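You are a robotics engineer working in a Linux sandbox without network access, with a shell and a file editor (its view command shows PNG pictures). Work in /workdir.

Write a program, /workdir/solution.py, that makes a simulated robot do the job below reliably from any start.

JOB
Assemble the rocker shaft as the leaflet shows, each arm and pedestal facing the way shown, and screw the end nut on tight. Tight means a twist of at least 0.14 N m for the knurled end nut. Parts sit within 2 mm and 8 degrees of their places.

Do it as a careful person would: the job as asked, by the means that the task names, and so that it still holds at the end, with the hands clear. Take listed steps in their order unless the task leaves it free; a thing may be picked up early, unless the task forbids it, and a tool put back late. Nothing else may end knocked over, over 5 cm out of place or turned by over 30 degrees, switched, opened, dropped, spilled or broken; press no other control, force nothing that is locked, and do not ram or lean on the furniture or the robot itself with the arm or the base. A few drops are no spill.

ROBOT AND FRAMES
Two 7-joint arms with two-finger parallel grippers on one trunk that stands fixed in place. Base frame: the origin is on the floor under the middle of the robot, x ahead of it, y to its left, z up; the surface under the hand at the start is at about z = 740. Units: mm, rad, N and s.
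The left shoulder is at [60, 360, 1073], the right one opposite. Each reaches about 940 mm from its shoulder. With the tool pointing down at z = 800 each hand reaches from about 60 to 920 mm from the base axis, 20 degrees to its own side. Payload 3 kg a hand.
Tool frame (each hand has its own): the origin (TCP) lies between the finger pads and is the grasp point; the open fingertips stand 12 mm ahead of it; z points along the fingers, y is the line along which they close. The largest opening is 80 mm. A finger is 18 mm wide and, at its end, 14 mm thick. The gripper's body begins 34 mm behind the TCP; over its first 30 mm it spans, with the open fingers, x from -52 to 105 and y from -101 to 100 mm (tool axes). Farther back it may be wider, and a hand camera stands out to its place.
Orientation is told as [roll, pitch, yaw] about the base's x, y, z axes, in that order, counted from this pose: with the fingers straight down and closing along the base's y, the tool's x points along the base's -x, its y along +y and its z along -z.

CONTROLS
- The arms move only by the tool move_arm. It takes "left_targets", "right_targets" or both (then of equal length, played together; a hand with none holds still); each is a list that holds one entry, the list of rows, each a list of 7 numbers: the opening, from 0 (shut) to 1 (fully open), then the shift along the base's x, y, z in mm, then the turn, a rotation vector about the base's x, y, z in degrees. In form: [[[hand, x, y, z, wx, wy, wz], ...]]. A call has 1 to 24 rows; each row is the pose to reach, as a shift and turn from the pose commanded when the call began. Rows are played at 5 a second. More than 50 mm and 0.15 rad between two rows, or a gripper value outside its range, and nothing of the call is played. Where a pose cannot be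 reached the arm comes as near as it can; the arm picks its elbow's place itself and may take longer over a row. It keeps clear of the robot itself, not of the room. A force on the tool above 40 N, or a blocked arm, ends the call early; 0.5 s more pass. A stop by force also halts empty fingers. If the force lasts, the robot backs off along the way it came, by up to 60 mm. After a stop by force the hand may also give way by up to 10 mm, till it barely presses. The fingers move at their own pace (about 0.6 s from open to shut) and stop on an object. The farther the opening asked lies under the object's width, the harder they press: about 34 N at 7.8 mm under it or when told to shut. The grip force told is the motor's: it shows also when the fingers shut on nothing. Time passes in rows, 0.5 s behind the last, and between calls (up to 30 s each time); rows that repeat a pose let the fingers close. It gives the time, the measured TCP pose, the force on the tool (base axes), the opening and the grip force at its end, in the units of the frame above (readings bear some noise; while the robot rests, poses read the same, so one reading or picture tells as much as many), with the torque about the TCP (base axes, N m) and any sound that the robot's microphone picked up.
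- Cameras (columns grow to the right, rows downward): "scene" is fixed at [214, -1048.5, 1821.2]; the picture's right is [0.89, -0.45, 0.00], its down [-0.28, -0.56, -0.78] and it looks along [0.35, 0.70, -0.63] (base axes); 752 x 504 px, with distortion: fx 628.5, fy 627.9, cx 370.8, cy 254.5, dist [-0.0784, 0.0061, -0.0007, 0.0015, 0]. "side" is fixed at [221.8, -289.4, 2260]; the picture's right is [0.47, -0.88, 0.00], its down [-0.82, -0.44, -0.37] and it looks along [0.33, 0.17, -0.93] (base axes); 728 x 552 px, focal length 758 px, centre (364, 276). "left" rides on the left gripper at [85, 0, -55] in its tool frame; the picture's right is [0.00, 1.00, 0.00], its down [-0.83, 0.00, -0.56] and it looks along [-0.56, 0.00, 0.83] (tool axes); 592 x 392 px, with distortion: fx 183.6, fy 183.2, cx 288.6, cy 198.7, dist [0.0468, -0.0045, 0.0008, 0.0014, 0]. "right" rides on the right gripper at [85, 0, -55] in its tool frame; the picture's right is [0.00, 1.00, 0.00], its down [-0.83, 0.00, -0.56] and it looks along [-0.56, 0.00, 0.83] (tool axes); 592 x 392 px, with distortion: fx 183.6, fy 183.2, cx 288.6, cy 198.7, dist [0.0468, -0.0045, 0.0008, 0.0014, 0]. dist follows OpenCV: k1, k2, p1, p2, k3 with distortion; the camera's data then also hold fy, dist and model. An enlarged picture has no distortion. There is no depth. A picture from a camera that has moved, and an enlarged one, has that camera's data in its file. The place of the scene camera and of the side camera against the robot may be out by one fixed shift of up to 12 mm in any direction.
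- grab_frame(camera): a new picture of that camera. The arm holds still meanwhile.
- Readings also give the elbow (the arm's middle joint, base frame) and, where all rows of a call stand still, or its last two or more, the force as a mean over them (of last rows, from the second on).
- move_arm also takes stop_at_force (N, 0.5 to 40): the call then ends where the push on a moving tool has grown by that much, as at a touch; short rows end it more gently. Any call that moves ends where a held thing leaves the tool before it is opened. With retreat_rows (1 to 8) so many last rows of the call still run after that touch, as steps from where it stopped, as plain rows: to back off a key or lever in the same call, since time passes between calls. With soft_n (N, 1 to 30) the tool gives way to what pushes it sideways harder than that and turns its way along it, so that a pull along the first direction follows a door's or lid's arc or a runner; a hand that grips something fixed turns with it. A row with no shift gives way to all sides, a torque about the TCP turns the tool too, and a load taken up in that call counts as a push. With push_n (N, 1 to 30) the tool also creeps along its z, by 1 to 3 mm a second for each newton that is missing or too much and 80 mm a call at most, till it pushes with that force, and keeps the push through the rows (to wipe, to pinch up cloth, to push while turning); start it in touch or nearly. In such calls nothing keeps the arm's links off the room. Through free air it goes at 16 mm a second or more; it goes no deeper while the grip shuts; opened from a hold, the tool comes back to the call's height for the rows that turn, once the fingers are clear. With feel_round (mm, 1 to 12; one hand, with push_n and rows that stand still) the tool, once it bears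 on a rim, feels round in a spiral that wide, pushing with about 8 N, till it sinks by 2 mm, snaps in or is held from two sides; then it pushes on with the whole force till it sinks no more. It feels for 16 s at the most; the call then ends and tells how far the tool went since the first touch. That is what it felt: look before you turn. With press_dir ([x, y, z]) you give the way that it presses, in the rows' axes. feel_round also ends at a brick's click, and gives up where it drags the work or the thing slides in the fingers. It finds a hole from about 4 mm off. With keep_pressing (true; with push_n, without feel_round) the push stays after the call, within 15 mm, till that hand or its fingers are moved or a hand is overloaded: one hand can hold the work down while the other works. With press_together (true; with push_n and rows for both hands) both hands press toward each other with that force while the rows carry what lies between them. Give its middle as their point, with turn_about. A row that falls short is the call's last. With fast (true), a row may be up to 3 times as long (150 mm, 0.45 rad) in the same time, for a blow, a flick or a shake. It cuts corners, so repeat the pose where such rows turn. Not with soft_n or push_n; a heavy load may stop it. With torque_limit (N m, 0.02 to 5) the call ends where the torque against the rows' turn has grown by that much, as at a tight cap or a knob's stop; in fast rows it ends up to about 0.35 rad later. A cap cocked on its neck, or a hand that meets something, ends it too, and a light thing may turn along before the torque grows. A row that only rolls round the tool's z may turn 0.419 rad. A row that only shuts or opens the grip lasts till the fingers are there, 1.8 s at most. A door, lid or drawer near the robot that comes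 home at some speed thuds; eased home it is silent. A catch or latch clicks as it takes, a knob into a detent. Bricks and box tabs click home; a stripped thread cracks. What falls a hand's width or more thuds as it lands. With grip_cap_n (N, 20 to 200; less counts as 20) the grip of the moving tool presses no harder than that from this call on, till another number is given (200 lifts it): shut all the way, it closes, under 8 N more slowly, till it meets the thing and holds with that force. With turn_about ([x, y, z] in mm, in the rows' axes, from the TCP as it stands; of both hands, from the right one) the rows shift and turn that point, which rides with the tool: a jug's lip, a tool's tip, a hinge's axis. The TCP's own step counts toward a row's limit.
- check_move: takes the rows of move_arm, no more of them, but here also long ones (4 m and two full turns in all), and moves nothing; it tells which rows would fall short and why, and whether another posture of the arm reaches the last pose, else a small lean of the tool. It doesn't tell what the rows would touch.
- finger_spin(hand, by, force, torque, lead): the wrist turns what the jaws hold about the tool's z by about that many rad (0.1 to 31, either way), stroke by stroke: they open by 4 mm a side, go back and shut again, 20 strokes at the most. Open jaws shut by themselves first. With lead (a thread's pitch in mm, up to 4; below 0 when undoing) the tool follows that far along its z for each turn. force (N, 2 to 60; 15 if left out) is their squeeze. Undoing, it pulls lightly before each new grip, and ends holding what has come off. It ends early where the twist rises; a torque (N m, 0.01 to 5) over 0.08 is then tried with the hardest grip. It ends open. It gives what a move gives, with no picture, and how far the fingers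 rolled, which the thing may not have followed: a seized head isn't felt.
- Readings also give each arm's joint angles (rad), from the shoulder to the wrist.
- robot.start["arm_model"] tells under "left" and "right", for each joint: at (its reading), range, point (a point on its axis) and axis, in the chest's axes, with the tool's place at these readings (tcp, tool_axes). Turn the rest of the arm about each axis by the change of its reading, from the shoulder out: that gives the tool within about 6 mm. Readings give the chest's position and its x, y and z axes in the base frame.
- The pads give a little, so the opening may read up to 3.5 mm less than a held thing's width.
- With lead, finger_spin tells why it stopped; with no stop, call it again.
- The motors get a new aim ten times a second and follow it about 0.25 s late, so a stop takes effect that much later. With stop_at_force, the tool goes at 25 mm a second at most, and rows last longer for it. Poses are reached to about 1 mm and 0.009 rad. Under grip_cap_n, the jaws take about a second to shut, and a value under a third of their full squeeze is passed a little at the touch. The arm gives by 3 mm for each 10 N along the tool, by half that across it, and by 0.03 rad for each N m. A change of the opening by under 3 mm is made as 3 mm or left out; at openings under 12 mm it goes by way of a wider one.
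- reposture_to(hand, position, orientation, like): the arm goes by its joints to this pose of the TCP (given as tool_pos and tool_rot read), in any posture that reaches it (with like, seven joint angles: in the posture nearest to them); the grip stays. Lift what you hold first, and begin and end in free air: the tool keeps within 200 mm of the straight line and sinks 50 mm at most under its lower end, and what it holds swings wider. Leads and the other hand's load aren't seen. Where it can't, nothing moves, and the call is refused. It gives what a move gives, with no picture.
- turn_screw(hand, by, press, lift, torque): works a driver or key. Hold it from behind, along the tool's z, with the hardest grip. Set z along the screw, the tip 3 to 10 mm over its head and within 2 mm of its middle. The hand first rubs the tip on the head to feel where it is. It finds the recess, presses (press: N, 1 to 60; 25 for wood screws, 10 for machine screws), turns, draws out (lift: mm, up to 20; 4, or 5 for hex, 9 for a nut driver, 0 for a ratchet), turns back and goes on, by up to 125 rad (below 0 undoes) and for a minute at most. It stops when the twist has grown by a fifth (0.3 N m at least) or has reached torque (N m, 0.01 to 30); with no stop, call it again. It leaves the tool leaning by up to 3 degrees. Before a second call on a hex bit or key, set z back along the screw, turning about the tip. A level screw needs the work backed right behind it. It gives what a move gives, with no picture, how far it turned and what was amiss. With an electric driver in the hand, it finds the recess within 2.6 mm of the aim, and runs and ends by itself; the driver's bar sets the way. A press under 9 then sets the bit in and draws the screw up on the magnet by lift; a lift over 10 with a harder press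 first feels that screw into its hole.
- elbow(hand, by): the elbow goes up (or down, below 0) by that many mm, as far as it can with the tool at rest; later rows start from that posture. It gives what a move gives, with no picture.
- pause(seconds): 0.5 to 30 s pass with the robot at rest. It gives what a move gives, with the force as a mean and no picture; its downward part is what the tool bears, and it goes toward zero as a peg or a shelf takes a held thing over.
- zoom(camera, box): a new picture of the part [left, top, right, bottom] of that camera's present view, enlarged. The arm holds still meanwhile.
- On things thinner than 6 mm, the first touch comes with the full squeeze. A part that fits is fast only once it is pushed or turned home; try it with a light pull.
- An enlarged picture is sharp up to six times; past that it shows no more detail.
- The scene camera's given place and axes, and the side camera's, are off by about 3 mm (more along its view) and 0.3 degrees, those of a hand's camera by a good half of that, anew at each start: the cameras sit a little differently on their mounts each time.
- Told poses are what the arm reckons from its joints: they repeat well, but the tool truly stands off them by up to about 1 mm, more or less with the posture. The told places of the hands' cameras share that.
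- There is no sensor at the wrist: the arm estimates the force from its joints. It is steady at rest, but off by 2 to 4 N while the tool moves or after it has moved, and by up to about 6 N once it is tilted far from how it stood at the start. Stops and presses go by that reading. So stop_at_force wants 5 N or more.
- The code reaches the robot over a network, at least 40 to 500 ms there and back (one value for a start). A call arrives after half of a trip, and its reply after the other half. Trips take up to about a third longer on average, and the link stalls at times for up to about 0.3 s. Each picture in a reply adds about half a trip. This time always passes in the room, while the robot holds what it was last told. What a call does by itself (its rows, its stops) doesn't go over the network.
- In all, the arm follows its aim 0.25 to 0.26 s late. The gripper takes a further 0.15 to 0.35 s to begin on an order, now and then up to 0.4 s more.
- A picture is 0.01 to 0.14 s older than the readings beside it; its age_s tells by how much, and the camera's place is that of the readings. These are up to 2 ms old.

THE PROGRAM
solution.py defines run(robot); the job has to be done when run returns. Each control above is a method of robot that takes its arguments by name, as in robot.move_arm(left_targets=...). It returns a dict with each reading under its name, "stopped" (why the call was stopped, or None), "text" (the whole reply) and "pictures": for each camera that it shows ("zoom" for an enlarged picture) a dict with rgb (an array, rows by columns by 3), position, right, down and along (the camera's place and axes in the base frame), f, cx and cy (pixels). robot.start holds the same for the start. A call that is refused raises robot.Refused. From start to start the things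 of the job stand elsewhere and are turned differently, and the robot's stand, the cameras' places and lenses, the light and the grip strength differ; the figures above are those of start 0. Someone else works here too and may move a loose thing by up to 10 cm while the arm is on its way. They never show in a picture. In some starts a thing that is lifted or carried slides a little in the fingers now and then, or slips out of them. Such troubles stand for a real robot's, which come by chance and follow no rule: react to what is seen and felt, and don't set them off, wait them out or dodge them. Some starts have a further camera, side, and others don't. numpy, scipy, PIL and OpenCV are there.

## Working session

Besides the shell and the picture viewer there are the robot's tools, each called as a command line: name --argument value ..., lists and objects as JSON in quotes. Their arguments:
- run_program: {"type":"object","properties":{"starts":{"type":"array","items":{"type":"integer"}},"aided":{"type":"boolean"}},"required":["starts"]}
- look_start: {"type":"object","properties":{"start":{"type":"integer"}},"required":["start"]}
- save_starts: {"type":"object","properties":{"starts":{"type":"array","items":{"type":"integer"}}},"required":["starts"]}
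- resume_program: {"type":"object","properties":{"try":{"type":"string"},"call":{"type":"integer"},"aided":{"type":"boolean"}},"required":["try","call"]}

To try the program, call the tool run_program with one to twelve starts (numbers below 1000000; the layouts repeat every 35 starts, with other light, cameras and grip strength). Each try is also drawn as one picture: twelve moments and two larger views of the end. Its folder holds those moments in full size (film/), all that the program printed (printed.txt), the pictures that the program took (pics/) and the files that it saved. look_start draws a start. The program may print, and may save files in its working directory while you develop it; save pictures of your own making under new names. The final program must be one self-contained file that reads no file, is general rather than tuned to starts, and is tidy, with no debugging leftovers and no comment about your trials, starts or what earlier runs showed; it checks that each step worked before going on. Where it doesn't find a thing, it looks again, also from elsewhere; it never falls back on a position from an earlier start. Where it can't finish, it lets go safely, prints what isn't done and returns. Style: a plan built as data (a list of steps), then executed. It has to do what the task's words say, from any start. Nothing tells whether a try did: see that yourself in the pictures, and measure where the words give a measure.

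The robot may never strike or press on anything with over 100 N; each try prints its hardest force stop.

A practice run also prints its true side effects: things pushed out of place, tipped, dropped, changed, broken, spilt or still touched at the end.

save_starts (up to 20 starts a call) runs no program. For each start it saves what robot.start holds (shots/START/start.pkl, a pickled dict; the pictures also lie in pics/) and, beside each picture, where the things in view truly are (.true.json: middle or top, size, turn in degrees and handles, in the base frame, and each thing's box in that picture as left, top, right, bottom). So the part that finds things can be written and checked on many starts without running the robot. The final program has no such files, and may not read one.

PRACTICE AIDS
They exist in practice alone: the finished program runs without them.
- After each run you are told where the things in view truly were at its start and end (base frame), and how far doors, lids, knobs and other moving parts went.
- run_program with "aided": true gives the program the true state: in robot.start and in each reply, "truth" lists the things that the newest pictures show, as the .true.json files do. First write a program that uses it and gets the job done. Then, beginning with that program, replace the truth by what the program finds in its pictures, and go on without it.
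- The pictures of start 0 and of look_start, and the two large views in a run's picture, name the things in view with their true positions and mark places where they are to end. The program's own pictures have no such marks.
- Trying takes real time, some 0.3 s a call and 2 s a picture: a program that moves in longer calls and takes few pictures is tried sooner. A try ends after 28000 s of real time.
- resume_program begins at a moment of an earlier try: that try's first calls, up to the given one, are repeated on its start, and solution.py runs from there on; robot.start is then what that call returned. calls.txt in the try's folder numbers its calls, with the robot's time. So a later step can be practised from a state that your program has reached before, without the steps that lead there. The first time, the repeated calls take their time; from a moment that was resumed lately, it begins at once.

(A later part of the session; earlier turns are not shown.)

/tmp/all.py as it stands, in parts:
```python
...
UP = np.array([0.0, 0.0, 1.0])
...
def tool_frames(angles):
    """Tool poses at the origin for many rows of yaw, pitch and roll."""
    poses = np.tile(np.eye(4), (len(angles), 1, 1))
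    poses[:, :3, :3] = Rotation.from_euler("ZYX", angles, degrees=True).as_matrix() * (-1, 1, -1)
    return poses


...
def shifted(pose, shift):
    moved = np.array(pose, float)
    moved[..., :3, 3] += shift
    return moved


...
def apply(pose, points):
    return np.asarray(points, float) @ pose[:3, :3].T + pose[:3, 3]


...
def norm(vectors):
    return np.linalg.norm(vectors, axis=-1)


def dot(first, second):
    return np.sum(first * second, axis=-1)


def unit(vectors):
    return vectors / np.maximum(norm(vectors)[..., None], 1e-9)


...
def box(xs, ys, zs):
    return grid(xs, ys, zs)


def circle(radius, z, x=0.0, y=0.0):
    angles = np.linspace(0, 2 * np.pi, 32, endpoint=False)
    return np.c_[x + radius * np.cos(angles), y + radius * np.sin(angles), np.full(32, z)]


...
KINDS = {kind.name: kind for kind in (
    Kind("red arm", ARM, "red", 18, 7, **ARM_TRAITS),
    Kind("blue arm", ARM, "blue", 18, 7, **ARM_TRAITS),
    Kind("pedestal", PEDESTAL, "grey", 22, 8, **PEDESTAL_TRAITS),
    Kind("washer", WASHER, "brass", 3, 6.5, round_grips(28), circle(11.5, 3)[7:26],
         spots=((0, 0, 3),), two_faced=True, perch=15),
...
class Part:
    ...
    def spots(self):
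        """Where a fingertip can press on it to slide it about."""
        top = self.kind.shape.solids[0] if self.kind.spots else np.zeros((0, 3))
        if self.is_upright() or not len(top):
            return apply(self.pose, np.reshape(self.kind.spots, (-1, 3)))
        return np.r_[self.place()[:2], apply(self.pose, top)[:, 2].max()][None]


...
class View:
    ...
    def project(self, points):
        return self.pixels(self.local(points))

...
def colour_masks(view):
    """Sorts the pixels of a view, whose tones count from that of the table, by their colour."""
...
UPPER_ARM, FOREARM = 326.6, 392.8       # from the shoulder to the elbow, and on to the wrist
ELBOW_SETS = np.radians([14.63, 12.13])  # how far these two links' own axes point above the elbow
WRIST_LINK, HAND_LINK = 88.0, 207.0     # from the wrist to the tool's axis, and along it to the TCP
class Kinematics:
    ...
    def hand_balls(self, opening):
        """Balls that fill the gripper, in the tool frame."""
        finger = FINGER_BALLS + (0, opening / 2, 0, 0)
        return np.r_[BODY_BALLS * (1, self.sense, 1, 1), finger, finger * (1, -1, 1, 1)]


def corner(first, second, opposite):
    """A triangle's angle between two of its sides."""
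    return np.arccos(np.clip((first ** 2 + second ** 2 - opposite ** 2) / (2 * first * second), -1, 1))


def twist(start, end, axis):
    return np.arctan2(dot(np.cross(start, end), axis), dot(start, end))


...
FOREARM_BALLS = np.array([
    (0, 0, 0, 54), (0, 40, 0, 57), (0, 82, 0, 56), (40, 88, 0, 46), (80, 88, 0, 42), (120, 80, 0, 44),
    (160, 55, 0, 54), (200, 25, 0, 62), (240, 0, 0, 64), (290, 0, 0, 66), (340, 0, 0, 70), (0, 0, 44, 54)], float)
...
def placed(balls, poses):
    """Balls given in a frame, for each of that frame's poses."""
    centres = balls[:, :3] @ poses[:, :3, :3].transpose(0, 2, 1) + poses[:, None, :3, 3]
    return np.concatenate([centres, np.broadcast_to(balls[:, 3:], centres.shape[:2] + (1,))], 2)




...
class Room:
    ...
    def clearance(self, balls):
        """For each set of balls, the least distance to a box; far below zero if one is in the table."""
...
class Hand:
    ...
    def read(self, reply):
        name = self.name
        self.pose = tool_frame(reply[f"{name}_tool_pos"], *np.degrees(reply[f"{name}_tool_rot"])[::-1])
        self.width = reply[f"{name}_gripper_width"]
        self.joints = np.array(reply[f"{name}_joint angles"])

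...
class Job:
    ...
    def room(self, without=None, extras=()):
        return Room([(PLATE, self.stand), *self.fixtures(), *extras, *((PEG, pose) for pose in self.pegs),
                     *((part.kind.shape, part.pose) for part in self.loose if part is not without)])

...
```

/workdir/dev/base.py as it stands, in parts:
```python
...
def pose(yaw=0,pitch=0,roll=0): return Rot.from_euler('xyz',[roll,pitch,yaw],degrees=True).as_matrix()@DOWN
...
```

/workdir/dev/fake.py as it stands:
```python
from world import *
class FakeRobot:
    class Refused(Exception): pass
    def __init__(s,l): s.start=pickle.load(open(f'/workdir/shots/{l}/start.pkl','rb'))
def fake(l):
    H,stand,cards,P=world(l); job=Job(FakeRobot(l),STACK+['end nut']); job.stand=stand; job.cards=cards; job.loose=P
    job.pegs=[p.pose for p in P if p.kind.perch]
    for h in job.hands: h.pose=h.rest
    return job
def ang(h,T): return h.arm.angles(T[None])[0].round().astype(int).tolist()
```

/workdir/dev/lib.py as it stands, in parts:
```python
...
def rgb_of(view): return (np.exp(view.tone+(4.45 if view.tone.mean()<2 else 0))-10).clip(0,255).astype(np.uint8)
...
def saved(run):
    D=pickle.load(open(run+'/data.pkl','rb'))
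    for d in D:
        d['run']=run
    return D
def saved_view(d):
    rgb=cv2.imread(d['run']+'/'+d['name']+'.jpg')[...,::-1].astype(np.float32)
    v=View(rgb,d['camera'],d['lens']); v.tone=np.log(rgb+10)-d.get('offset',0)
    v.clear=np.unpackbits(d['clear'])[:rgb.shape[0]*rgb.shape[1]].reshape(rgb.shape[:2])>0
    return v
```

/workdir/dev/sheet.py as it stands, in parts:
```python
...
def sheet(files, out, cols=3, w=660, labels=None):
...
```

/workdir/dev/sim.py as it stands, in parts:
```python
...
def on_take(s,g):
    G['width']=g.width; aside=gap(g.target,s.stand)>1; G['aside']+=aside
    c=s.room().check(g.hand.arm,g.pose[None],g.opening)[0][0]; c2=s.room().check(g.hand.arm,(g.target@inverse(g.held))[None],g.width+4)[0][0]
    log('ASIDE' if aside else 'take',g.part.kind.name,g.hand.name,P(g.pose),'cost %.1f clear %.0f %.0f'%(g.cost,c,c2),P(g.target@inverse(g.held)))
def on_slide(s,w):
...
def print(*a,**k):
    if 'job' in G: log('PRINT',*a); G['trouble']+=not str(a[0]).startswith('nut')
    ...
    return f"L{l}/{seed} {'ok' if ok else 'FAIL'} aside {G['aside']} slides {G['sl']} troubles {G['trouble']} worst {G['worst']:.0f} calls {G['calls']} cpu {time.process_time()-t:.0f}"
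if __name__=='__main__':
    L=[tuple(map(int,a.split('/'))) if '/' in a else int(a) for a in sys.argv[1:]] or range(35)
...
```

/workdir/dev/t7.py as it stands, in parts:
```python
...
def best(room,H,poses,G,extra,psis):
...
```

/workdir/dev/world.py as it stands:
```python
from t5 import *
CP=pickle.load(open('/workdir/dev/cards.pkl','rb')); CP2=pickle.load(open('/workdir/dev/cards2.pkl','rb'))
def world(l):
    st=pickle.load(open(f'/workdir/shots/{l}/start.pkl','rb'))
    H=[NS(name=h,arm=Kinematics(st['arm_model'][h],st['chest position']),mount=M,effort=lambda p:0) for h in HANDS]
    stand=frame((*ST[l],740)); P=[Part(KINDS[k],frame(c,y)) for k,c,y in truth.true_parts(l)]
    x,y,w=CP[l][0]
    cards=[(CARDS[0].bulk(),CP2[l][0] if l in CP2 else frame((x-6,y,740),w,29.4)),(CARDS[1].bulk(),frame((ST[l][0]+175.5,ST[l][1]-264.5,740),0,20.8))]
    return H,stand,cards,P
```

View /tmp/a.png

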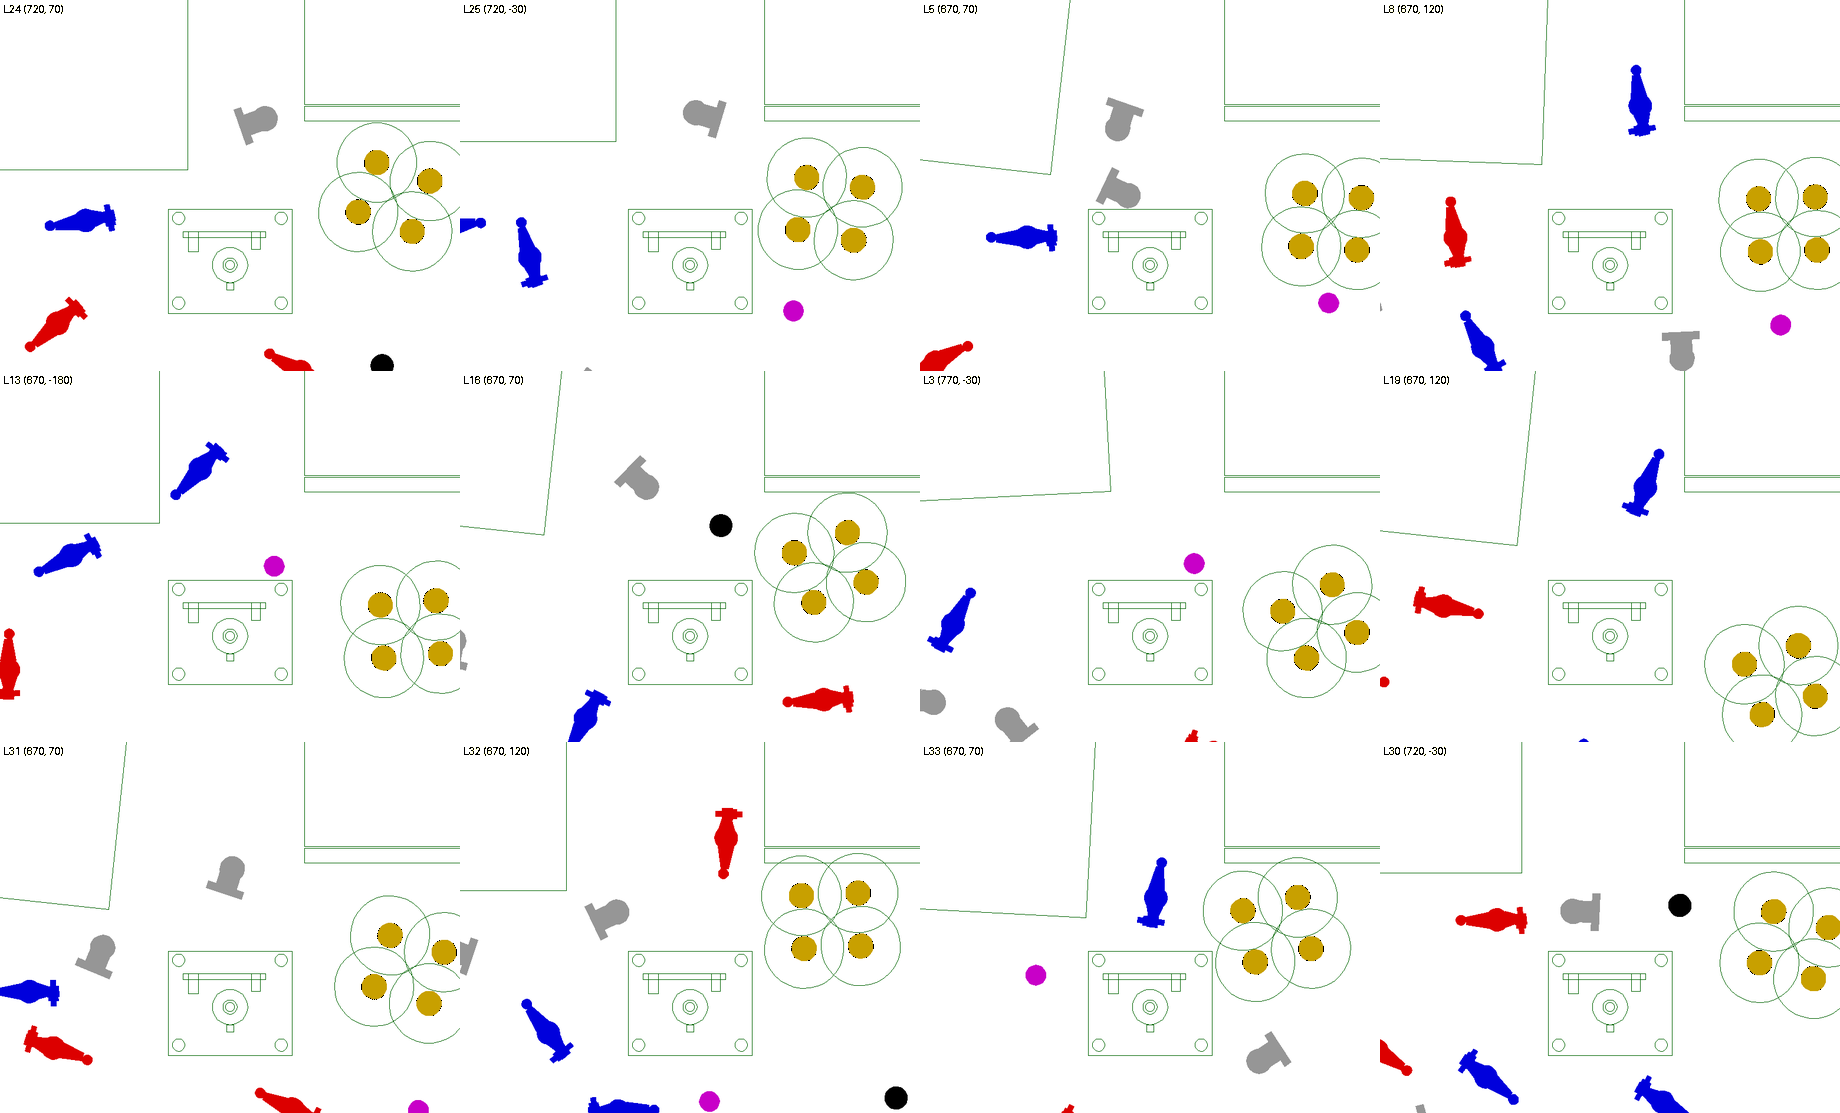

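```bash
cd /workdir/dev; cat > t27.py <<'E'
from fake import *
def solve_sw(self,poses,sw):
    along = poses[:, :3, 2]; flange = poses[:, :3, 3] - HAND_LINK * along
    forearm, link = flange - self.shoulder, 0
    for _ in range(10):
        wanted = unit(forearm - dot(forearm, along)[:, None] * along)
        link = unit(link + 1.5 * wanted)
        wrist = flange - WRIST_LINK * link
        reach = wrist - self.shoulder
        span = np.clip(norm(reach), 100, UPPER_ARM + FOREARM)
        r=unit(reach); lat=unit(np.cross(UP,r)); up=np.cross(r,lat)
        n=np.cos(sw)[:,None]*up+np.sin(sw)[:,None]*lat
        b=ELBOW_SETS[1] + corner(FOREARM, span, UPPER_ARM)
        forearm=np.cos(b)[:,None]*r-np.sin(b)[:,None]*n
    side=np.cross(link,along); j4=b+ELBOW_SETS[0]+corner(UPPER_ARM,span,FOREARM)
    j5=self.sense*twist(np.cross(n,r),side,forearm); j6=np.arccos(dot(forearm,along)); j7=self.sense * twist(-link, poses[:, :3, 0], along)
    j7-=2*np.pi*(j7>self.high[6]); J=np.c_[0*j4,0*j4,0*j4,j4,j5,j6,j7]
    ok=(norm(link - wanted) < 0.02)&np.all((self.low < J) & (J < self.high), 1)
    centres = wrist[:, None] + FOREARM_BALLS[:, :3] @ np.stack([-forearm, self.sense * side, link], 1)
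    return J,ok,np.dstack([centres, np.tile(FOREARM_BALLS[:, 3], (len(poses), 1))])
def ev(room,h,part,X,opening,shift=None):
    turns=tool_frames(X[:,:3]); o=opening/2
    corners = box((-9, 9), (-o-14, -o, o, o+14), (12,)) @ turns[:, :3, :3].transpose(0, 2, 1)
    weights = np.exp(corners[..., 2].min(1, keepdims=True) - corners[..., 2])[..., None]
    tips = (weights * corners).sum(1) / weights.sum(1)
    S=part.spots(); poses=shifted(turns,S[np.int32(X[:,4])%len(S)]-2*UP-tips)
    J,ok,fa=solve_sw(h.arm,poses,np.radians(X[:,3]))
    c=np.minimum(room.clearance(fa),room.clearance(placed(h.arm.hand_balls(opening),poses)))
    return np.where(ok,c,-99),poses,J
if __name__=='__main__':
  rng=np.random.default_rng(0)
  for l in map(int,sys.argv[1:]):
    job=fake(l); part=max([p for p in job.loose if not p.kind.perch],key=lambda p:p.pose[0,3]-abs(p.pose[1,3]-job.stand[1,3])); room=job.room(part)
    for h in job.hands:
        for sw in (0,60):
            for op in (80,0):
                X=rng.uniform([-180,-60,-60,-sw,0],[180,75,60,sw,60],(8000,5))
                for it in range(6):
                    c,poses,J=ev(room,h,part,X,op); top=X[np.argsort(-c)[:40]]; i=c.argmax(); best=(c[i],X[i],J[i])
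                    X=np.r_[top,np.repeat(top,30,0)+rng.normal(size=(1200,5))*[6,4,4,8*(sw>0),0]/(1+it/2)]; X[:,3]=X[:,3].clip(-sw,sw)
                print(l,part.kind.name,h.name,'sw',sw,'open',op,'clear %.0f'%best[0],best[1][:4].round(),int(best[1][4])%len(part.spots()),best[2][3:].round(2))
E
OMP_NUM_THREADS=1 python3 t27.py 24 25 5 8 13
```

```text
24 pedestal left sw 0 open 80 clear -7 [ 26.  10. -56.   0.] 4 [0.62 1.19 0.82 0.08]
24 pedestal left sw 0 open 0 clear -13 [ 50.  34. -41.   0.] 4 [0.61 1.08 0.83 0.69]
24 pedestal left sw 60 open 80 clear -4 [149.  38. -57. -57.] 2 [ 0.62 -0.25  0.83 -2.26]
24 pedestal left sw 60 open 0 clear -3 [155.  48. -42. -53.] 2 [ 0.6  -0.25  0.62 -2.1 ]
24 pedestal right sw 0 open 80 clear 2 [ -7. -36.  60.   0.] 2 [ 0.61  1.53  0.63 -0.97]
24 pedestal right sw 0 open 0 clear -32 [-124.   72.   47.    0.] 4 [ 0.6  -2.3   0.44 -0.95]
24 pedestal right sw 60 open 80 clear 5 [ -2. -35.  55. -60.] 2 [ 0.62  0.12  0.45 -0.59]
24 pedestal right sw 60 open 0 clear -20 [-171.   74.  -46.   45.] 2 [0.62 2.68 0.8  1.26]
25 pedestal left sw 0 open 80 clear -23 [127.  73.  23.   0.] 5 [0.61 1.66 0.91 1.18]
25 pedestal left sw 0 open 0 clear -99 [ -7. -44.  60.   0.] 3 [ 0.47 -1.17  1.54  1.28]
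25 pedestal left sw 60 open 80 clear -18 [  1. -45. -58. -57.] 3 [ 0.6   2.44  0.89 -1.06]
25 pedestal left sw 60 open 0 clear -99 [ 74. -19. -54.  45.] 5 [ 0.47 -1.94  0.54 -3.72]
25 pedestal right sw 0 open 80 clear 16 [-56.  26.  55.   0.] 5 [0.75 1.44 0.48 0.37]
25 pedestal right sw 0 open 0 clear 6 [-53.  21.  35.   0.] 5 [0.6  0.78 0.73 0.85]
25 pedestal right sw 60 open 80 clear 17 [180.  20. -42. -60.] 5 [ 0.75 -0.4   0.64 -3.15]
25 pedestal right sw 60 open 0 clear 8 [ 21. -31.  12. -55.] 5 [ 0.8  -0.94  0.57  0.1 ]
5 pedestal left sw 0 open 80 clear 17 [ 40.   9. -18.   0.] 1 [0.63 0.35 0.98 0.86]
5 pedestal left sw 0 open 0 clear 15 [ 37.   9. -10.   0.] 3 [0.6  0.26 1.12 0.86]
5 pedestal left sw 60 open 80 clear 17 [ 40.   9. -18.  -7.] 1 [0.61 0.48 1.01 0.83]
5 pedestal left sw 60 open 0 clear 17 [ 40.   9. -10. -30.] 3 [0.61 0.81 1.17 0.79]
5 pedestal right sw 0 open 80 clear -0 [ 20. -42.  41.   0.] 5 [ 0.63  1.22  0.66 -1.  ]
5 pedestal right sw 0 open 0 clear -14 [-70.  56.  43.   0.] 3 [0.6  1.64 0.52 0.8 ]
5 pedestal right sw 60 open 80 clear -0 [ 21. -42.  40.  37.] 5 [ 0.61  1.82  0.84 -1.01]
5 pedestal right sw 60 open 0 clear 0 [-181.   31.  -37.  -59.] 3 [ 0.65 -0.71  0.36 -2.89]
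8 blue arm left sw 0 open 80 clear 18 [-61.  -7. -14.   0.] 1 [ 0.61  0.28  1.27 -0.84]
8 blue arm left sw 0 open 0 clear 5 [-68. -13.  -6.   0.] 1 [ 0.6   0.28  1.1  -1.  ]
8 blue arm left sw 60 open 80 clear 18 [-62.  -6. -14.   3.] 1 [ 0.62  0.21  1.26 -0.83]
8 blue arm left sw 60 open 0 clear 9 [-190.   40.  -33.  -60.] 1 [ 1.2   0.23  0.51 -2.37]
8 blue arm right sw 0 open 80 clear 10 [174.  24. -44.   0.] 1 [ 0.61  0.97  0.48 -3.42]
8 blue arm right sw 0 open 0 clear 6 [-185.   29.  -25.    0.] 1 [ 0.6   0.23  0.4  -2.82]
8 blue arm right sw 60 open 80 clear 11 [-183.   24.  -41.  -28.] 1 [ 0.61  0.22  0.44 -3.17]
8 blue arm right sw 60 open 0 clear 8 [-178.   29.  -26.  -26.] 1 [ 0.61 -0.21  0.42 -2.9 ]
13 blue arm left sw 0 open 80 clear -8 [168.  46.  -6.   0.] 2 [ 0.6  -0.86  0.42 -2.11]
13 blue arm left sw 0 open 0 clear -99 [87. 53. -1.  0.] 2 [0.47 1.06 1.01 1.41]
13 blue arm left sw 60 open 80 clear -6 [-56. -42.  46. -49.] 2 [ 0.62 -0.22  0.3   0.64]
13 blue arm left sw 60 open 0 clear -99 [ -4. -37.  38.  15.] 1 [ 0.47 -1.19  1.38  1.21]
13 blue arm right sw 0 open 80 clear 20 [ 80. -19.   7.   0.] 1 [ 0.65  0.39  1.17 -1.4 ]
13 blue arm right sw 0 open 0 clear 10 [-90.  62.   7.   0.] 2 [0.88 1.29 1.1  0.99]
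13 blue arm right sw 60 open 80 clear 20 [ 81. -19.   6. -31.] 1 [ 0.7  -0.21  1.12 -1.24]
13 blue arm right sw 60 open 0 clear 10 [-91.  62.   5. -21.] 2 [0.9  0.93 0.98 1.06]
```

```bash
cd /workdir/dev; cat > t28.py <<'E'
from fake import *
for run in sorted(glob.glob('../runs/017_*')):
    D=[d for d in saved(run) if d['name'][5:]=='stand']; seq={}
    for d in D:
        s=d['stand'][:2,3]; T={}
        for t in d['truth']:
            if 'arm' in t['name'] and norm(np.array(t['centre'][:2])-s)<15: T[int(round((t['centre'][2]-786)/42))]=round(t['yaw']+90)
        for k,v in T.items(): seq.setdefault(k,[]).append(v)
    if seq: print(run[-3:],*[f'{k}:{v}' for k,v in sorted(seq.items())])
    for ln in open(run+'/log.txt').read().split('TAKE')[1:]:
        if ' arm ' in ln[:12] and 'let go' in ln and 'seat' in ln:
            lg=[x for x in ln.split('\n') if 'let go' in x][0]; print('      ',ln.split('open')[0][:48],lg.split('let go')[1][:110])
E
OMP_NUM_THREADS=1 python3 t28.py
```

```text
106 0:[-2, -2, 12, 12, 12, 12, 12, 12, 12, 12, 12] 1:[-11, -11, -11, -11, -11, -11, -11, -11, -11] 2:[5, 5, 5, 5, 5] 3:[-3, -3, -3] 4:[-1, 0, 0, -1]
        red arm left (776.9,255.0,757.2|-89,-18,-0)   (769.5,-76.8,928.8|-71,-18,0) (770.6,-79.6,912.2|0,0,-0) F [-3.6, 1.2, 0.4]
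        blue arm right (636.8,16.1,756.0|17,0,0)   (770.1,-78.4,929.2|90,1,0) (770.2,-78.9,914.8|1,0,-0) F [0.7, 2.0, -0.6]
        blue arm right (532.2,27.6,756.4|80,10,0)   (770.4,-80.8,931.0|-77,11,1) (769.9,-79.1,915.0|3,-0,0) F [0.1, 1.6, 0.7]
        red arm left (689.4,201.3,757.9|-46,30,0)   (770.6,-75.8,932.3|90,30,-0) (770.5,-79.1,915.4|0,-0,0) F [-0.2, -0.9, 1.3]
109 0:[0, 0, 1, 1, 1, 1, 1, 1, 1, 1, 1] 1:[0, 0, 0, 0, 0, 0, 0, 0, 0] 2:[-1, -1, -1, -1, -1] 3:[-1, -1, -1] 4:[-1, -2, -1, -1]
        red arm left (688.7,128.3,756.3|-129,-9,0)   (670.4,20.5,930.5|-90,-8,-1) (670.4,19.6,914.3|-1,0,0) F [-0.9, 0.5, -1.3]
        blue arm left (671.3,278.0,756.0|-1,0,0)   (670.4,20.1,929.8|-89,1,0) (670.4,19.6,914.8|-0,-0,-0) F [-7.0, 0.8, -2.5]
        blue arm right (540.9,138.2,756.0|-49,0,0)   (670.7,21.1,930.1|99,1,0) (670.8,20.4,914.7|-1,0,0) F [4.4, -1.5, -0.8]
        red arm right (449.1,70.9,756.0|91,0,0)   (670.9,20.3,930.1|90,1,-0) (671.0,20.1,914.7|-0,-0,-0) F [2.1, -2.7, 0.9]
111 0:[2, 2, 3, 3, 3, 3, 3, 3, 3, 3, 3] 1:[0, 0, 0, 0, 0, 0, 0, 0, 0] 2:[-1, -1, 0, 0, 0] 3:[3, 3, 3] 4:[-1, 0, -1, 0]
        red arm left (717.2,199.7,756.0|-48,0,0)   (720.0,18.3,931.0|-89,1,0) (720.1,18.6,915.5|-0,-0,-0) F [0.7, 1.5, -2.0]
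        blue arm left (567.6,4.6,756.0|65,0,0)   (719.6,18.9,930.4|-89,1,0) (719.6,18.8,914.9|0,-0,-0) F [0.3, 1.6, -1.1]
        blue arm left (567.7,318.6,757.4|-67,20,0)   (720.3,21.8,930.7|90,21,0) (720.3,18.7,914.7|-0,-0,-1) F [-1.4, -0.4, 0.0]
        red arm left (603.7,105.7,756.0|-3,0,0)   (719.6,18.3,931.8|-90,1,0) (719.6,18.2,916.4|-0,-0,-0) F [1.3, -1.8, 0.1]
112 0:[-1, -1, 0, 0, 0, 0, 0, 0, 0, 0, 0] 1:[3, 3, 3, 3, 2, 2, 2, 2, 2] 2:[0, 0, 0, 0, 0] 3:[-1, -1, -1] 4:[0, -1, 0, 0]
        red arm left (705.9,221.6,756.0|-27,0,0)   (670.2,20.4,929.7|-89,1,0) (670.3,20.0,914.2|0,0,0) F [0.0, 1.4, -1.3]
        blue arm left (610.9,153.5,756.0|-72,0,0)   (670.3,19.5,931.0|-89,1,-0) (670.3,19.9,915.3|0,0,0) F [-0.2, -0.6, -0.6]
        blue arm right (431.9,141.0,756.0|-119,0,0)   (670.6,20.8,930.6|81,0,-0) (670.6,20.1,915.0|-0,-0,0) F [-0.9, -0.4, -0.3]
        red arm left (652.2,341.8,756.0|75,0,0)   (670.3,20.5,930.2|-89,2,0) (670.3,20.2,914.4|0,-0,0) F [-0.7, -0.1, -1.3]
113 0:[0, 0, 0, 0, 0, 0, 0, 0] 1:[9, 9, 9, 9, 9, 9] 3:[-33] 4:[1, 1, -1, 0]
        red arm left (700.1,294.8,756.0|-168,0,0)   (421.0,-121.7,754.7|-76,-1,1) (420.9,-120.8,740.2|13,-0,-0) F [-0.1, 0.0, 1.6]
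        red arm left (420.5,-120.9,756.0|-77,0,0)   (421.0,-121.1,754.5|133,-5,1) (420.9,-121.2,740.6|-136,-0,0) F [-0.8, -0.2, 0.2]
        red arm right (485.8,130.0,756.0|70,0,0)   (670.3,119.9,930.3|92,-4,-0) (670.6,119.6,914.8|1,0,0) F [0.2, -0.1, 1.8]
        blue arm right (792.9,39.9,757.2|12,-18,0)   (670.6,117.9,932.8|90,-17,0) (670.7,119.8,915.5|0,-0,0) F [-3.4, -1.9, 4.2]
114 0:[2, 2, 1, 1, 1, 1, 1, 1, 1, 1, 1] 1:[-5, -5, -5, -5, -5, -5, -5, -5, -5] 2:[-1, -1, -1, -1, -1] 3:[-2, -2, -2] 4:[-1, -1, 0, -1, -2]
        red arm right (512.4,161.0,756.0|40,0,0)   (500.5,102.1,756.4|101,-1,-1) (501.0,100.6,741.4|10,-0,-0) F [-1.2, 1.5, 1.7]
        red arm right (500.4,101.5,756.0|100,0,0)   (670.4,-78.8,929.4|90,1,0) (670.4,-79.6,914.3|-0,0,-0) F [-3.3, 2.2, -1.2]
        blue arm left (599.5,257.5,756.0|-72,0,0)   (670.4,-81.7,930.4|-89,0,1) (670.4,-79.9,915.5|-0,0,0) F [-6.7, 1.2, 1.0]
        blue arm left (705.8,105.2,756.0|-37,0,0)   (670.4,-80.0,929.3|-71,1,0) (670.3,-79.9,914.1|-0,0,0) F [-3.7, 0.3, -0.4]
        red arm right (568.5,-1.4,757.4|85,20,0)   (670.3,-83.0,931.7|-90,23,0) (670.2,-79.7,915.4|-0,-0,0) F [-3.3, 0.4, 1.2]
115 0:[-9, -9, -8, -8] 1:[-1, 0] 4:[0, -1]
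        red arm right (499.4,-56.9,756.4|38,10,0)   (721.0,-28.4,929.9|90,10,0) (721.2,-30.5,914.5|0,-0,0) F [-3.2, -1.8, -1.5]
        blue arm left (703.0,246.7,756.0|-73,0,0)   (720.5,-29.1,930.2|75,-0,-0) (720.4,-30.4,914.9|0,-0,-0) F [0.2, 0.8, -0.7]
116 0:[1, 1, 1, 1, 1, 1, 1, 1, 1, 1, 1] 1:[-1, -1, -1, -1, -2, -2, -2, -2, -2] 2:[3, 3, 3, 3, 3] 3:[0, 0, 0] 4:[-1, -1, 0, 0]
        red arm left (525.1,465.3,757.4|0,20,0)   (670.0,73.1,931.2|91,21,0) (670.0,69.7,915.1|-0,-0,0) F [-1.0, -3.6, -2.1]
        blue arm left (682.3,250.5,756.0|-99,0,0)   (670.0,70.7,930.8|-89,1,0) (670.0,70.7,915.5|-0,0,0) F [-1.6, -0.6, -0.1]
        blue arm left (723.7,374.5,756.0|-64,0,0)   (669.9,70.3,929.7|72,1,0) (669.9,70.0,914.9|-0,0,-0) F [-0.6, -2.3, -1.4]
        red arm left (563.4,224.6,757.4|-85,20,0)   (670.4,72.7,930.7|90,21,0) (670.3,70.1,914.1|-0,-0,-0) F [-1.2, -2.2, -0.9]
```

```bash
cd /workdir; grep -h " seat " runs/017_start{106,109,113,114}/log.txt | cut -c10-120; cd dev; cat > t29.py <<'E'
from fake import *
ims=[]
for run,names in (('106',None),):
    D=[d for d in saved('../runs/017_start'+run) if d['name'][5:]=='stand']
    for d in D[2:]: ims.append(rgb_of(saved_view(d)))
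D=[d for d in saved('../runs/017_start113') if d['name'][5:]=='stand']
ims+=[rgb_of(saved_view(d)) for d in D[-3:]]
sheet([(i*1.3).clip(0,255).astype(np.uint8) for i in ims],'/tmp/a.png',5,360); print(ims[0].shape)
E
OMP_NUM_THREADS=1 python3 t29.py
```

```text
  seat v006_stand washer None [0. 0. 0. 0. 0. 0. 0. 0.]
  seat v010_stand washer 0 [1.  1.  0.7 0.5 0.4 0.3 0.2 0.2]
   seat v013_stand red arm 0 [1.  1.  0.9 0.6 0.3 0.1 0.  0. ]
   seat v016_stand pedestal 0 [0.9 0.9 0.6 0.5 0.4 0.4 0.5 0.5]
   seat v019_stand blue arm None [0.3 0.2 0.  0.1 0.1 0.1 0.  0. ]
   seat v022_stand washer 0 [1.  1.  0.5 0.3 0.3 0.2 0.1 0. ]
   seat v027_stand spring 0 [1.  0.9 0.6 0.4 0.1 0.  0.  0. ]
   seat v030_stand washer 0 [1.  1.  0.7 0.5 0.3 0.2 0.1 0. ]
   seat v033_stand blue arm 0 [0.9 0.8 0.4 0.  0.  0.  0.  0. ]
   seat v037_stand pedestal 0 [1.  0.8 0.5 0.4 0.4 0.5 0.5 0.4]
   seat v040_stand red arm 0 [1.  0.8 0.2 0.  0.  0.  0.  0. ]
   seat v043_stand washer 0 [1.  0.7 0.4 0.3 0.2 0.1 0. ]
   seat v046_stand end nut 0 [1.  1.  0.5 0.6 0.6 0.8]
  seat v008_stand washer None [0. 0. 0. 0. 0. 0. 0. 0.]
   seat v012_stand washer 0 [1.  1.  1.  0.7 0.5 0.4 0.3 0.2]
   seat v017_stand red arm 0 [1.  1.  0.7 0.4 0.1 0.  0.  0. ]
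   seat v020_stand pedestal 0 [0.8 0.7 0.4 0.3 0.2 0.3 0.3 0.4]
   seat v025_stand blue arm None [0.1 0.4 0.4 0.1 0.  0.  0.  0. ]
   seat v028_stand washer 0 [1.  0.9 0.4 0.3 0.2 0.2 0.1 0. ]
   seat v031_stand spring 0 [1.  0.9 0.7 0.4 0.2 0.  0.  0. ]
   seat v034_stand washer 0 [1.  1.  0.8 0.5 0.4 0.3 0.2 0. ]
   seat v037_stand blue arm 0 [1.  1.  0.6 0.1 0.  0.  0.  0. ]
   seat v040_stand pedestal None [0.  0.  0.2 0.4 0.6 0.8 0.7 0.7]
   seat v043_stand red arm 0 [1.  0.8 0.2 0.  0.  0.  0.  0. ]
   seat v046_stand washer 0 [1.  0.6 0.4 0.3 0.2 0.1 0. ]
   seat v049_stand end nut 0 [1.  1.  0.5 0.3 0.4 0.6]
  seat v008_stand washer 0 [1.  1.  0.6 0.4 0.3 0.2 0.2 0.1]
   seat v013_stand red arm None [0. 0. 0. 0. 0. 0. 0. 0.]
   seat v018_stand red arm None [0. 0. 0. 0. 0. 0. 0. 0.]
   seat v023_stand red arm 0 [1.  1.  0.8 0.5 0.1 0.  0.  0. ]
   seat v026_stand pedestal 0 [1.  0.9 0.7 0.5 0.5 0.5 0.5 0.5]
   seat v029_stand blue arm None [0.4 0.2 0.2 0.1 0.1 0.  0.  0. ]
   seat v032_stand washer 0 [1.  0.9 0.4 0.3 0.2 0.1 0.  0. ]
   seat v034_stand spring None [0. 0. 0. 0. 0. 0. 0. 0.]
   seat v040_stand spring 0 [1.  0.8 0.6 0.4 0.2 0.2 0.2 0.2]
   seat v045_stand washer 0 [1.  1.  0.5 0.4 0.3 0.2 0.1 0. ]
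   seat v047_stand blue arm None [0.  0.  0.  0.  0.  0.  0.  0.1]
   seat v010_stand washer 0 [1.  1.  0.9 0.6 0.4 0.3 0.3 0.2]
   seat v015_stand red arm None [0. 0. 0. 0. 0. 0. 0. 0.]
   seat v018_stand red arm 0 [1.  1.  0.9 0.6 0.3 0.1 0.  0. ]
   seat v021_stand pedestal 0 [0.9 0.9 0.6 0.5 0.5 0.5 0.5 0.5]
   seat v026_stand blue arm None [0.2 0.2 0.3 0.2 0.1 0.  0.  0. ]
   seat v029_stand washer 0 [1.  1.  0.6 0.4 0.3 0.2 0.1 0. ]
   seat v032_stand spring 0 [1.  0.9 0.6 0.4 0.1 0.  0.  0. ]
   seat v035_stand washer 0 [1.  1.  0.7 0.4 0.3 0.2 0.1 0. ]
   seat v038_stand blue arm 0 [0.8 0.8 0.4 0.  0.  0.  0.  0. ]
   seat v041_stand pedestal 0 [1.  0.9 0.5 0.5 0.5 0.6 0.6 0.4]
   seat v045_stand red arm 0 [1.  0.9 0.2 0.  0.  0.  0.  0. ]
   seat v048_stand washer 0 [1.  0.7 0.4 0.3 0.2 0.1 0. ]
   seat v051_stand end nut 0 [1.  1.  0.5 0.3 0.5 0.7]
(393, 592, 3)
```

View /tmp/a.png

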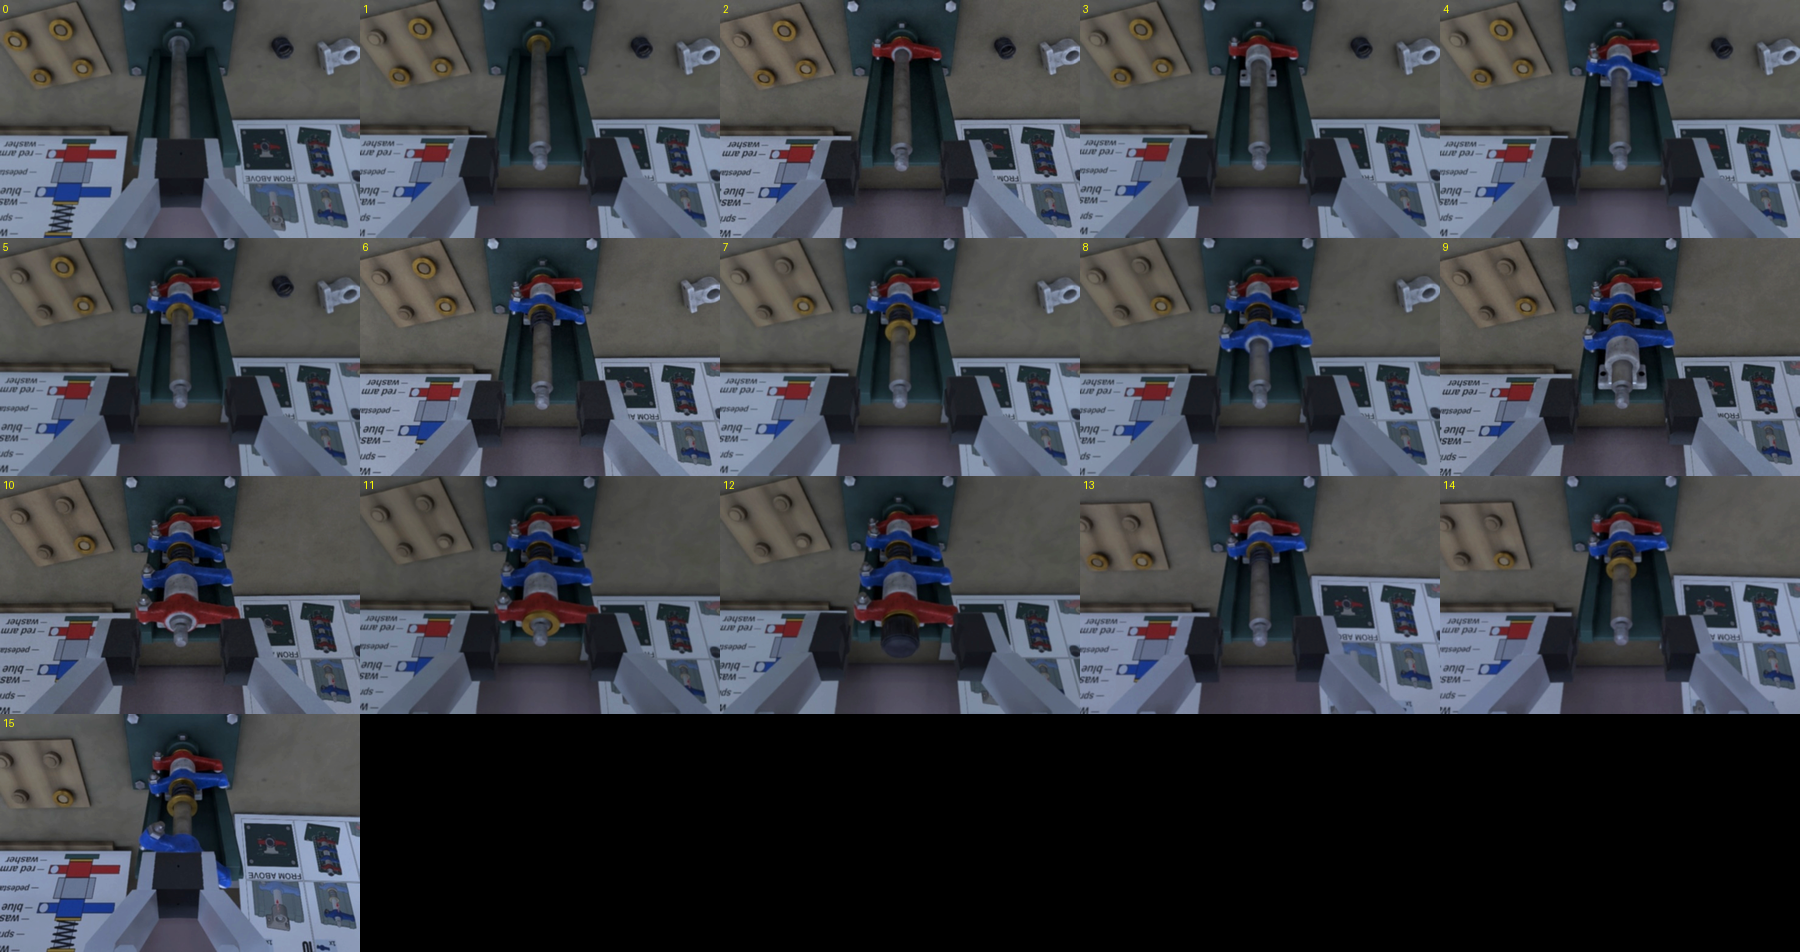

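```bash
cd /workdir/dev; grep -B8 -A8 "v040_stand" ../runs/017_start109/log.txt | cut -c1-200; cat > t29.py <<'E'
from fake import *
ims=[]
for run,n in (('109','v025'),('109','v037'),('109','v040'),('109','v043'),('114','v026')):
    d=[d for d in saved('../runs/017_start'+run) if d['name'][:4]==n][0]; v=saved_view(d); im=(rgb_of(v)*1.4).clip(0,255).astype(np.uint8)
    print([(t['name'],t['centre'],t['yaw'],t['tilt']) for t in d['truth'] if norm(np.array(t['centre'][:2])-d['stand'][:2,3])<15][-3:])
    m=colour_masks(v); b=np.dstack([m['red'],m['grey'],m['blue']]).astype(np.uint8)*255
    for u in v.project(apply(d['stand'],KINDS['blue arm'].probes+77*UP)): cv2.circle(b,tuple(np.int32(u)),1,(255,255,255),-1)
    ims+=[im[:330,170:420],b[:330,170:420]]
sheet(ims,'/tmp/a.png',5,380)
E
OMP_NUM_THREADS=1 python3 t29.py
```

```text
 517 c344   width 27.6
 527 c348   load v039_load [-1.   0.   0.5] [ 0.  -0.2 -0.1] share 0.94
 532 c350    stop: move_arm stopped in row 12 (left hand): the force on the tool changed by as much as was asked; the  ('l', [672.1, 19.9, 938.3], [-1.6, 2.3, -1.8])
 535 c353    stop: move_arm stopped in row 4 (left hand): the force on the tool changed by as much as was asked; the c ('l', [672.6, 19.6, 938.3], [-2.7, 1.0, -2.2])
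 539 c356    stop: move_arm stopped in row 4 (left hand): the force on the tool changed by as much as was asked; the c ('l', [672.3, 19.9, 938.0], [-0.2, 2.0, -1.6])
 542 c359    stop: move_arm stopped in row 4 (left hand): the force on the tool changed by as much as was asked; the c ('l', [672.7, 20.1, 938.0], [-2.4, 0.5, 1.4])
 546 c362    stop: move_arm stopped in row 4 (left hand): the force on the tool changed by as much as was asked; the c ('l', [672.3, 19.5, 937.3], [-0.3, 1.8, -2.0])
 546 c362   let go (672.3,19.5,937.3|173,1,-0) (671.4,19.6,917.7|-6,-0,0) F [-0.3, 1.8, -2.0]
 558 c368   seat v040_stand pedestal None [0.  0.  0.2 0.4 0.6 0.8 0.7 0.7]
 564 c370    reposture_to []
 572 c373    reposture_to []
 574 c378   saw v041_top red arm(449.1,70.9,740.0|1,-0,0)err(0.8,0.2,0|0)
 574 c378 TAKE red arm right (449.1,70.9,756.0|91,0,0) open 42.0 cost 7.8 to (671.2,19.9,931.0|89,0,-0)
 584 c383   width 25.4
 589 c386   load v042_load [ 0.1 -0.1 -0.6] [ 0.1 -1.2  0.2] share 0.86
 593 c388   let go (670.9,20.3,930.1|90,1,-0) (671.0,20.1,914.7|-0,-0,-0) F [2.1, -2.7, 0.9]
 602 c392    reposture_to []
[('blue rocker arm', [668.0, 26.0, 826.0], -90.0, 0), ('shaft pedestal', [678.0, 20.0, 806.0], -89.0, 0), ('red rocker arm', [668.0, 26.0, 786.0], -89.0, 0)]
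[('shaft pedestal', [678.0, 20.0, 806.0], -89.0, 0), ('red rocker arm', [668.0, 26.0, 786.0], -89.0, 0), ('shaft washer', [670.0, 20.0, 836.0], 147.0, 0)]
[('shaft pedestal', [678.0, 20.0, 806.0], -89.0, 0), ('red rocker arm', [668.0, 26.0, 786.0], -89.0, 0), ('shaft washer', [670.0, 20.0, 836.0], 147.0, 0)]
[('shaft pedestal', [678.0, 20.0, 806.0], -89.0, 0), ('red rocker arm', [668.0, 26.0, 786.0], -89.0, 0), ('shaft washer', [670.0, 20.0, 836.0], 147.0, 0)]
[('shaft pedestal', [678.0, -80.0, 806.0], -90.0, 0), ('blue rocker arm', [668.0, -74.0, 826.0], -95.0, 0), ('shaft washer', [670.0, -80.0, 775.0], -113.0, 0)]
```

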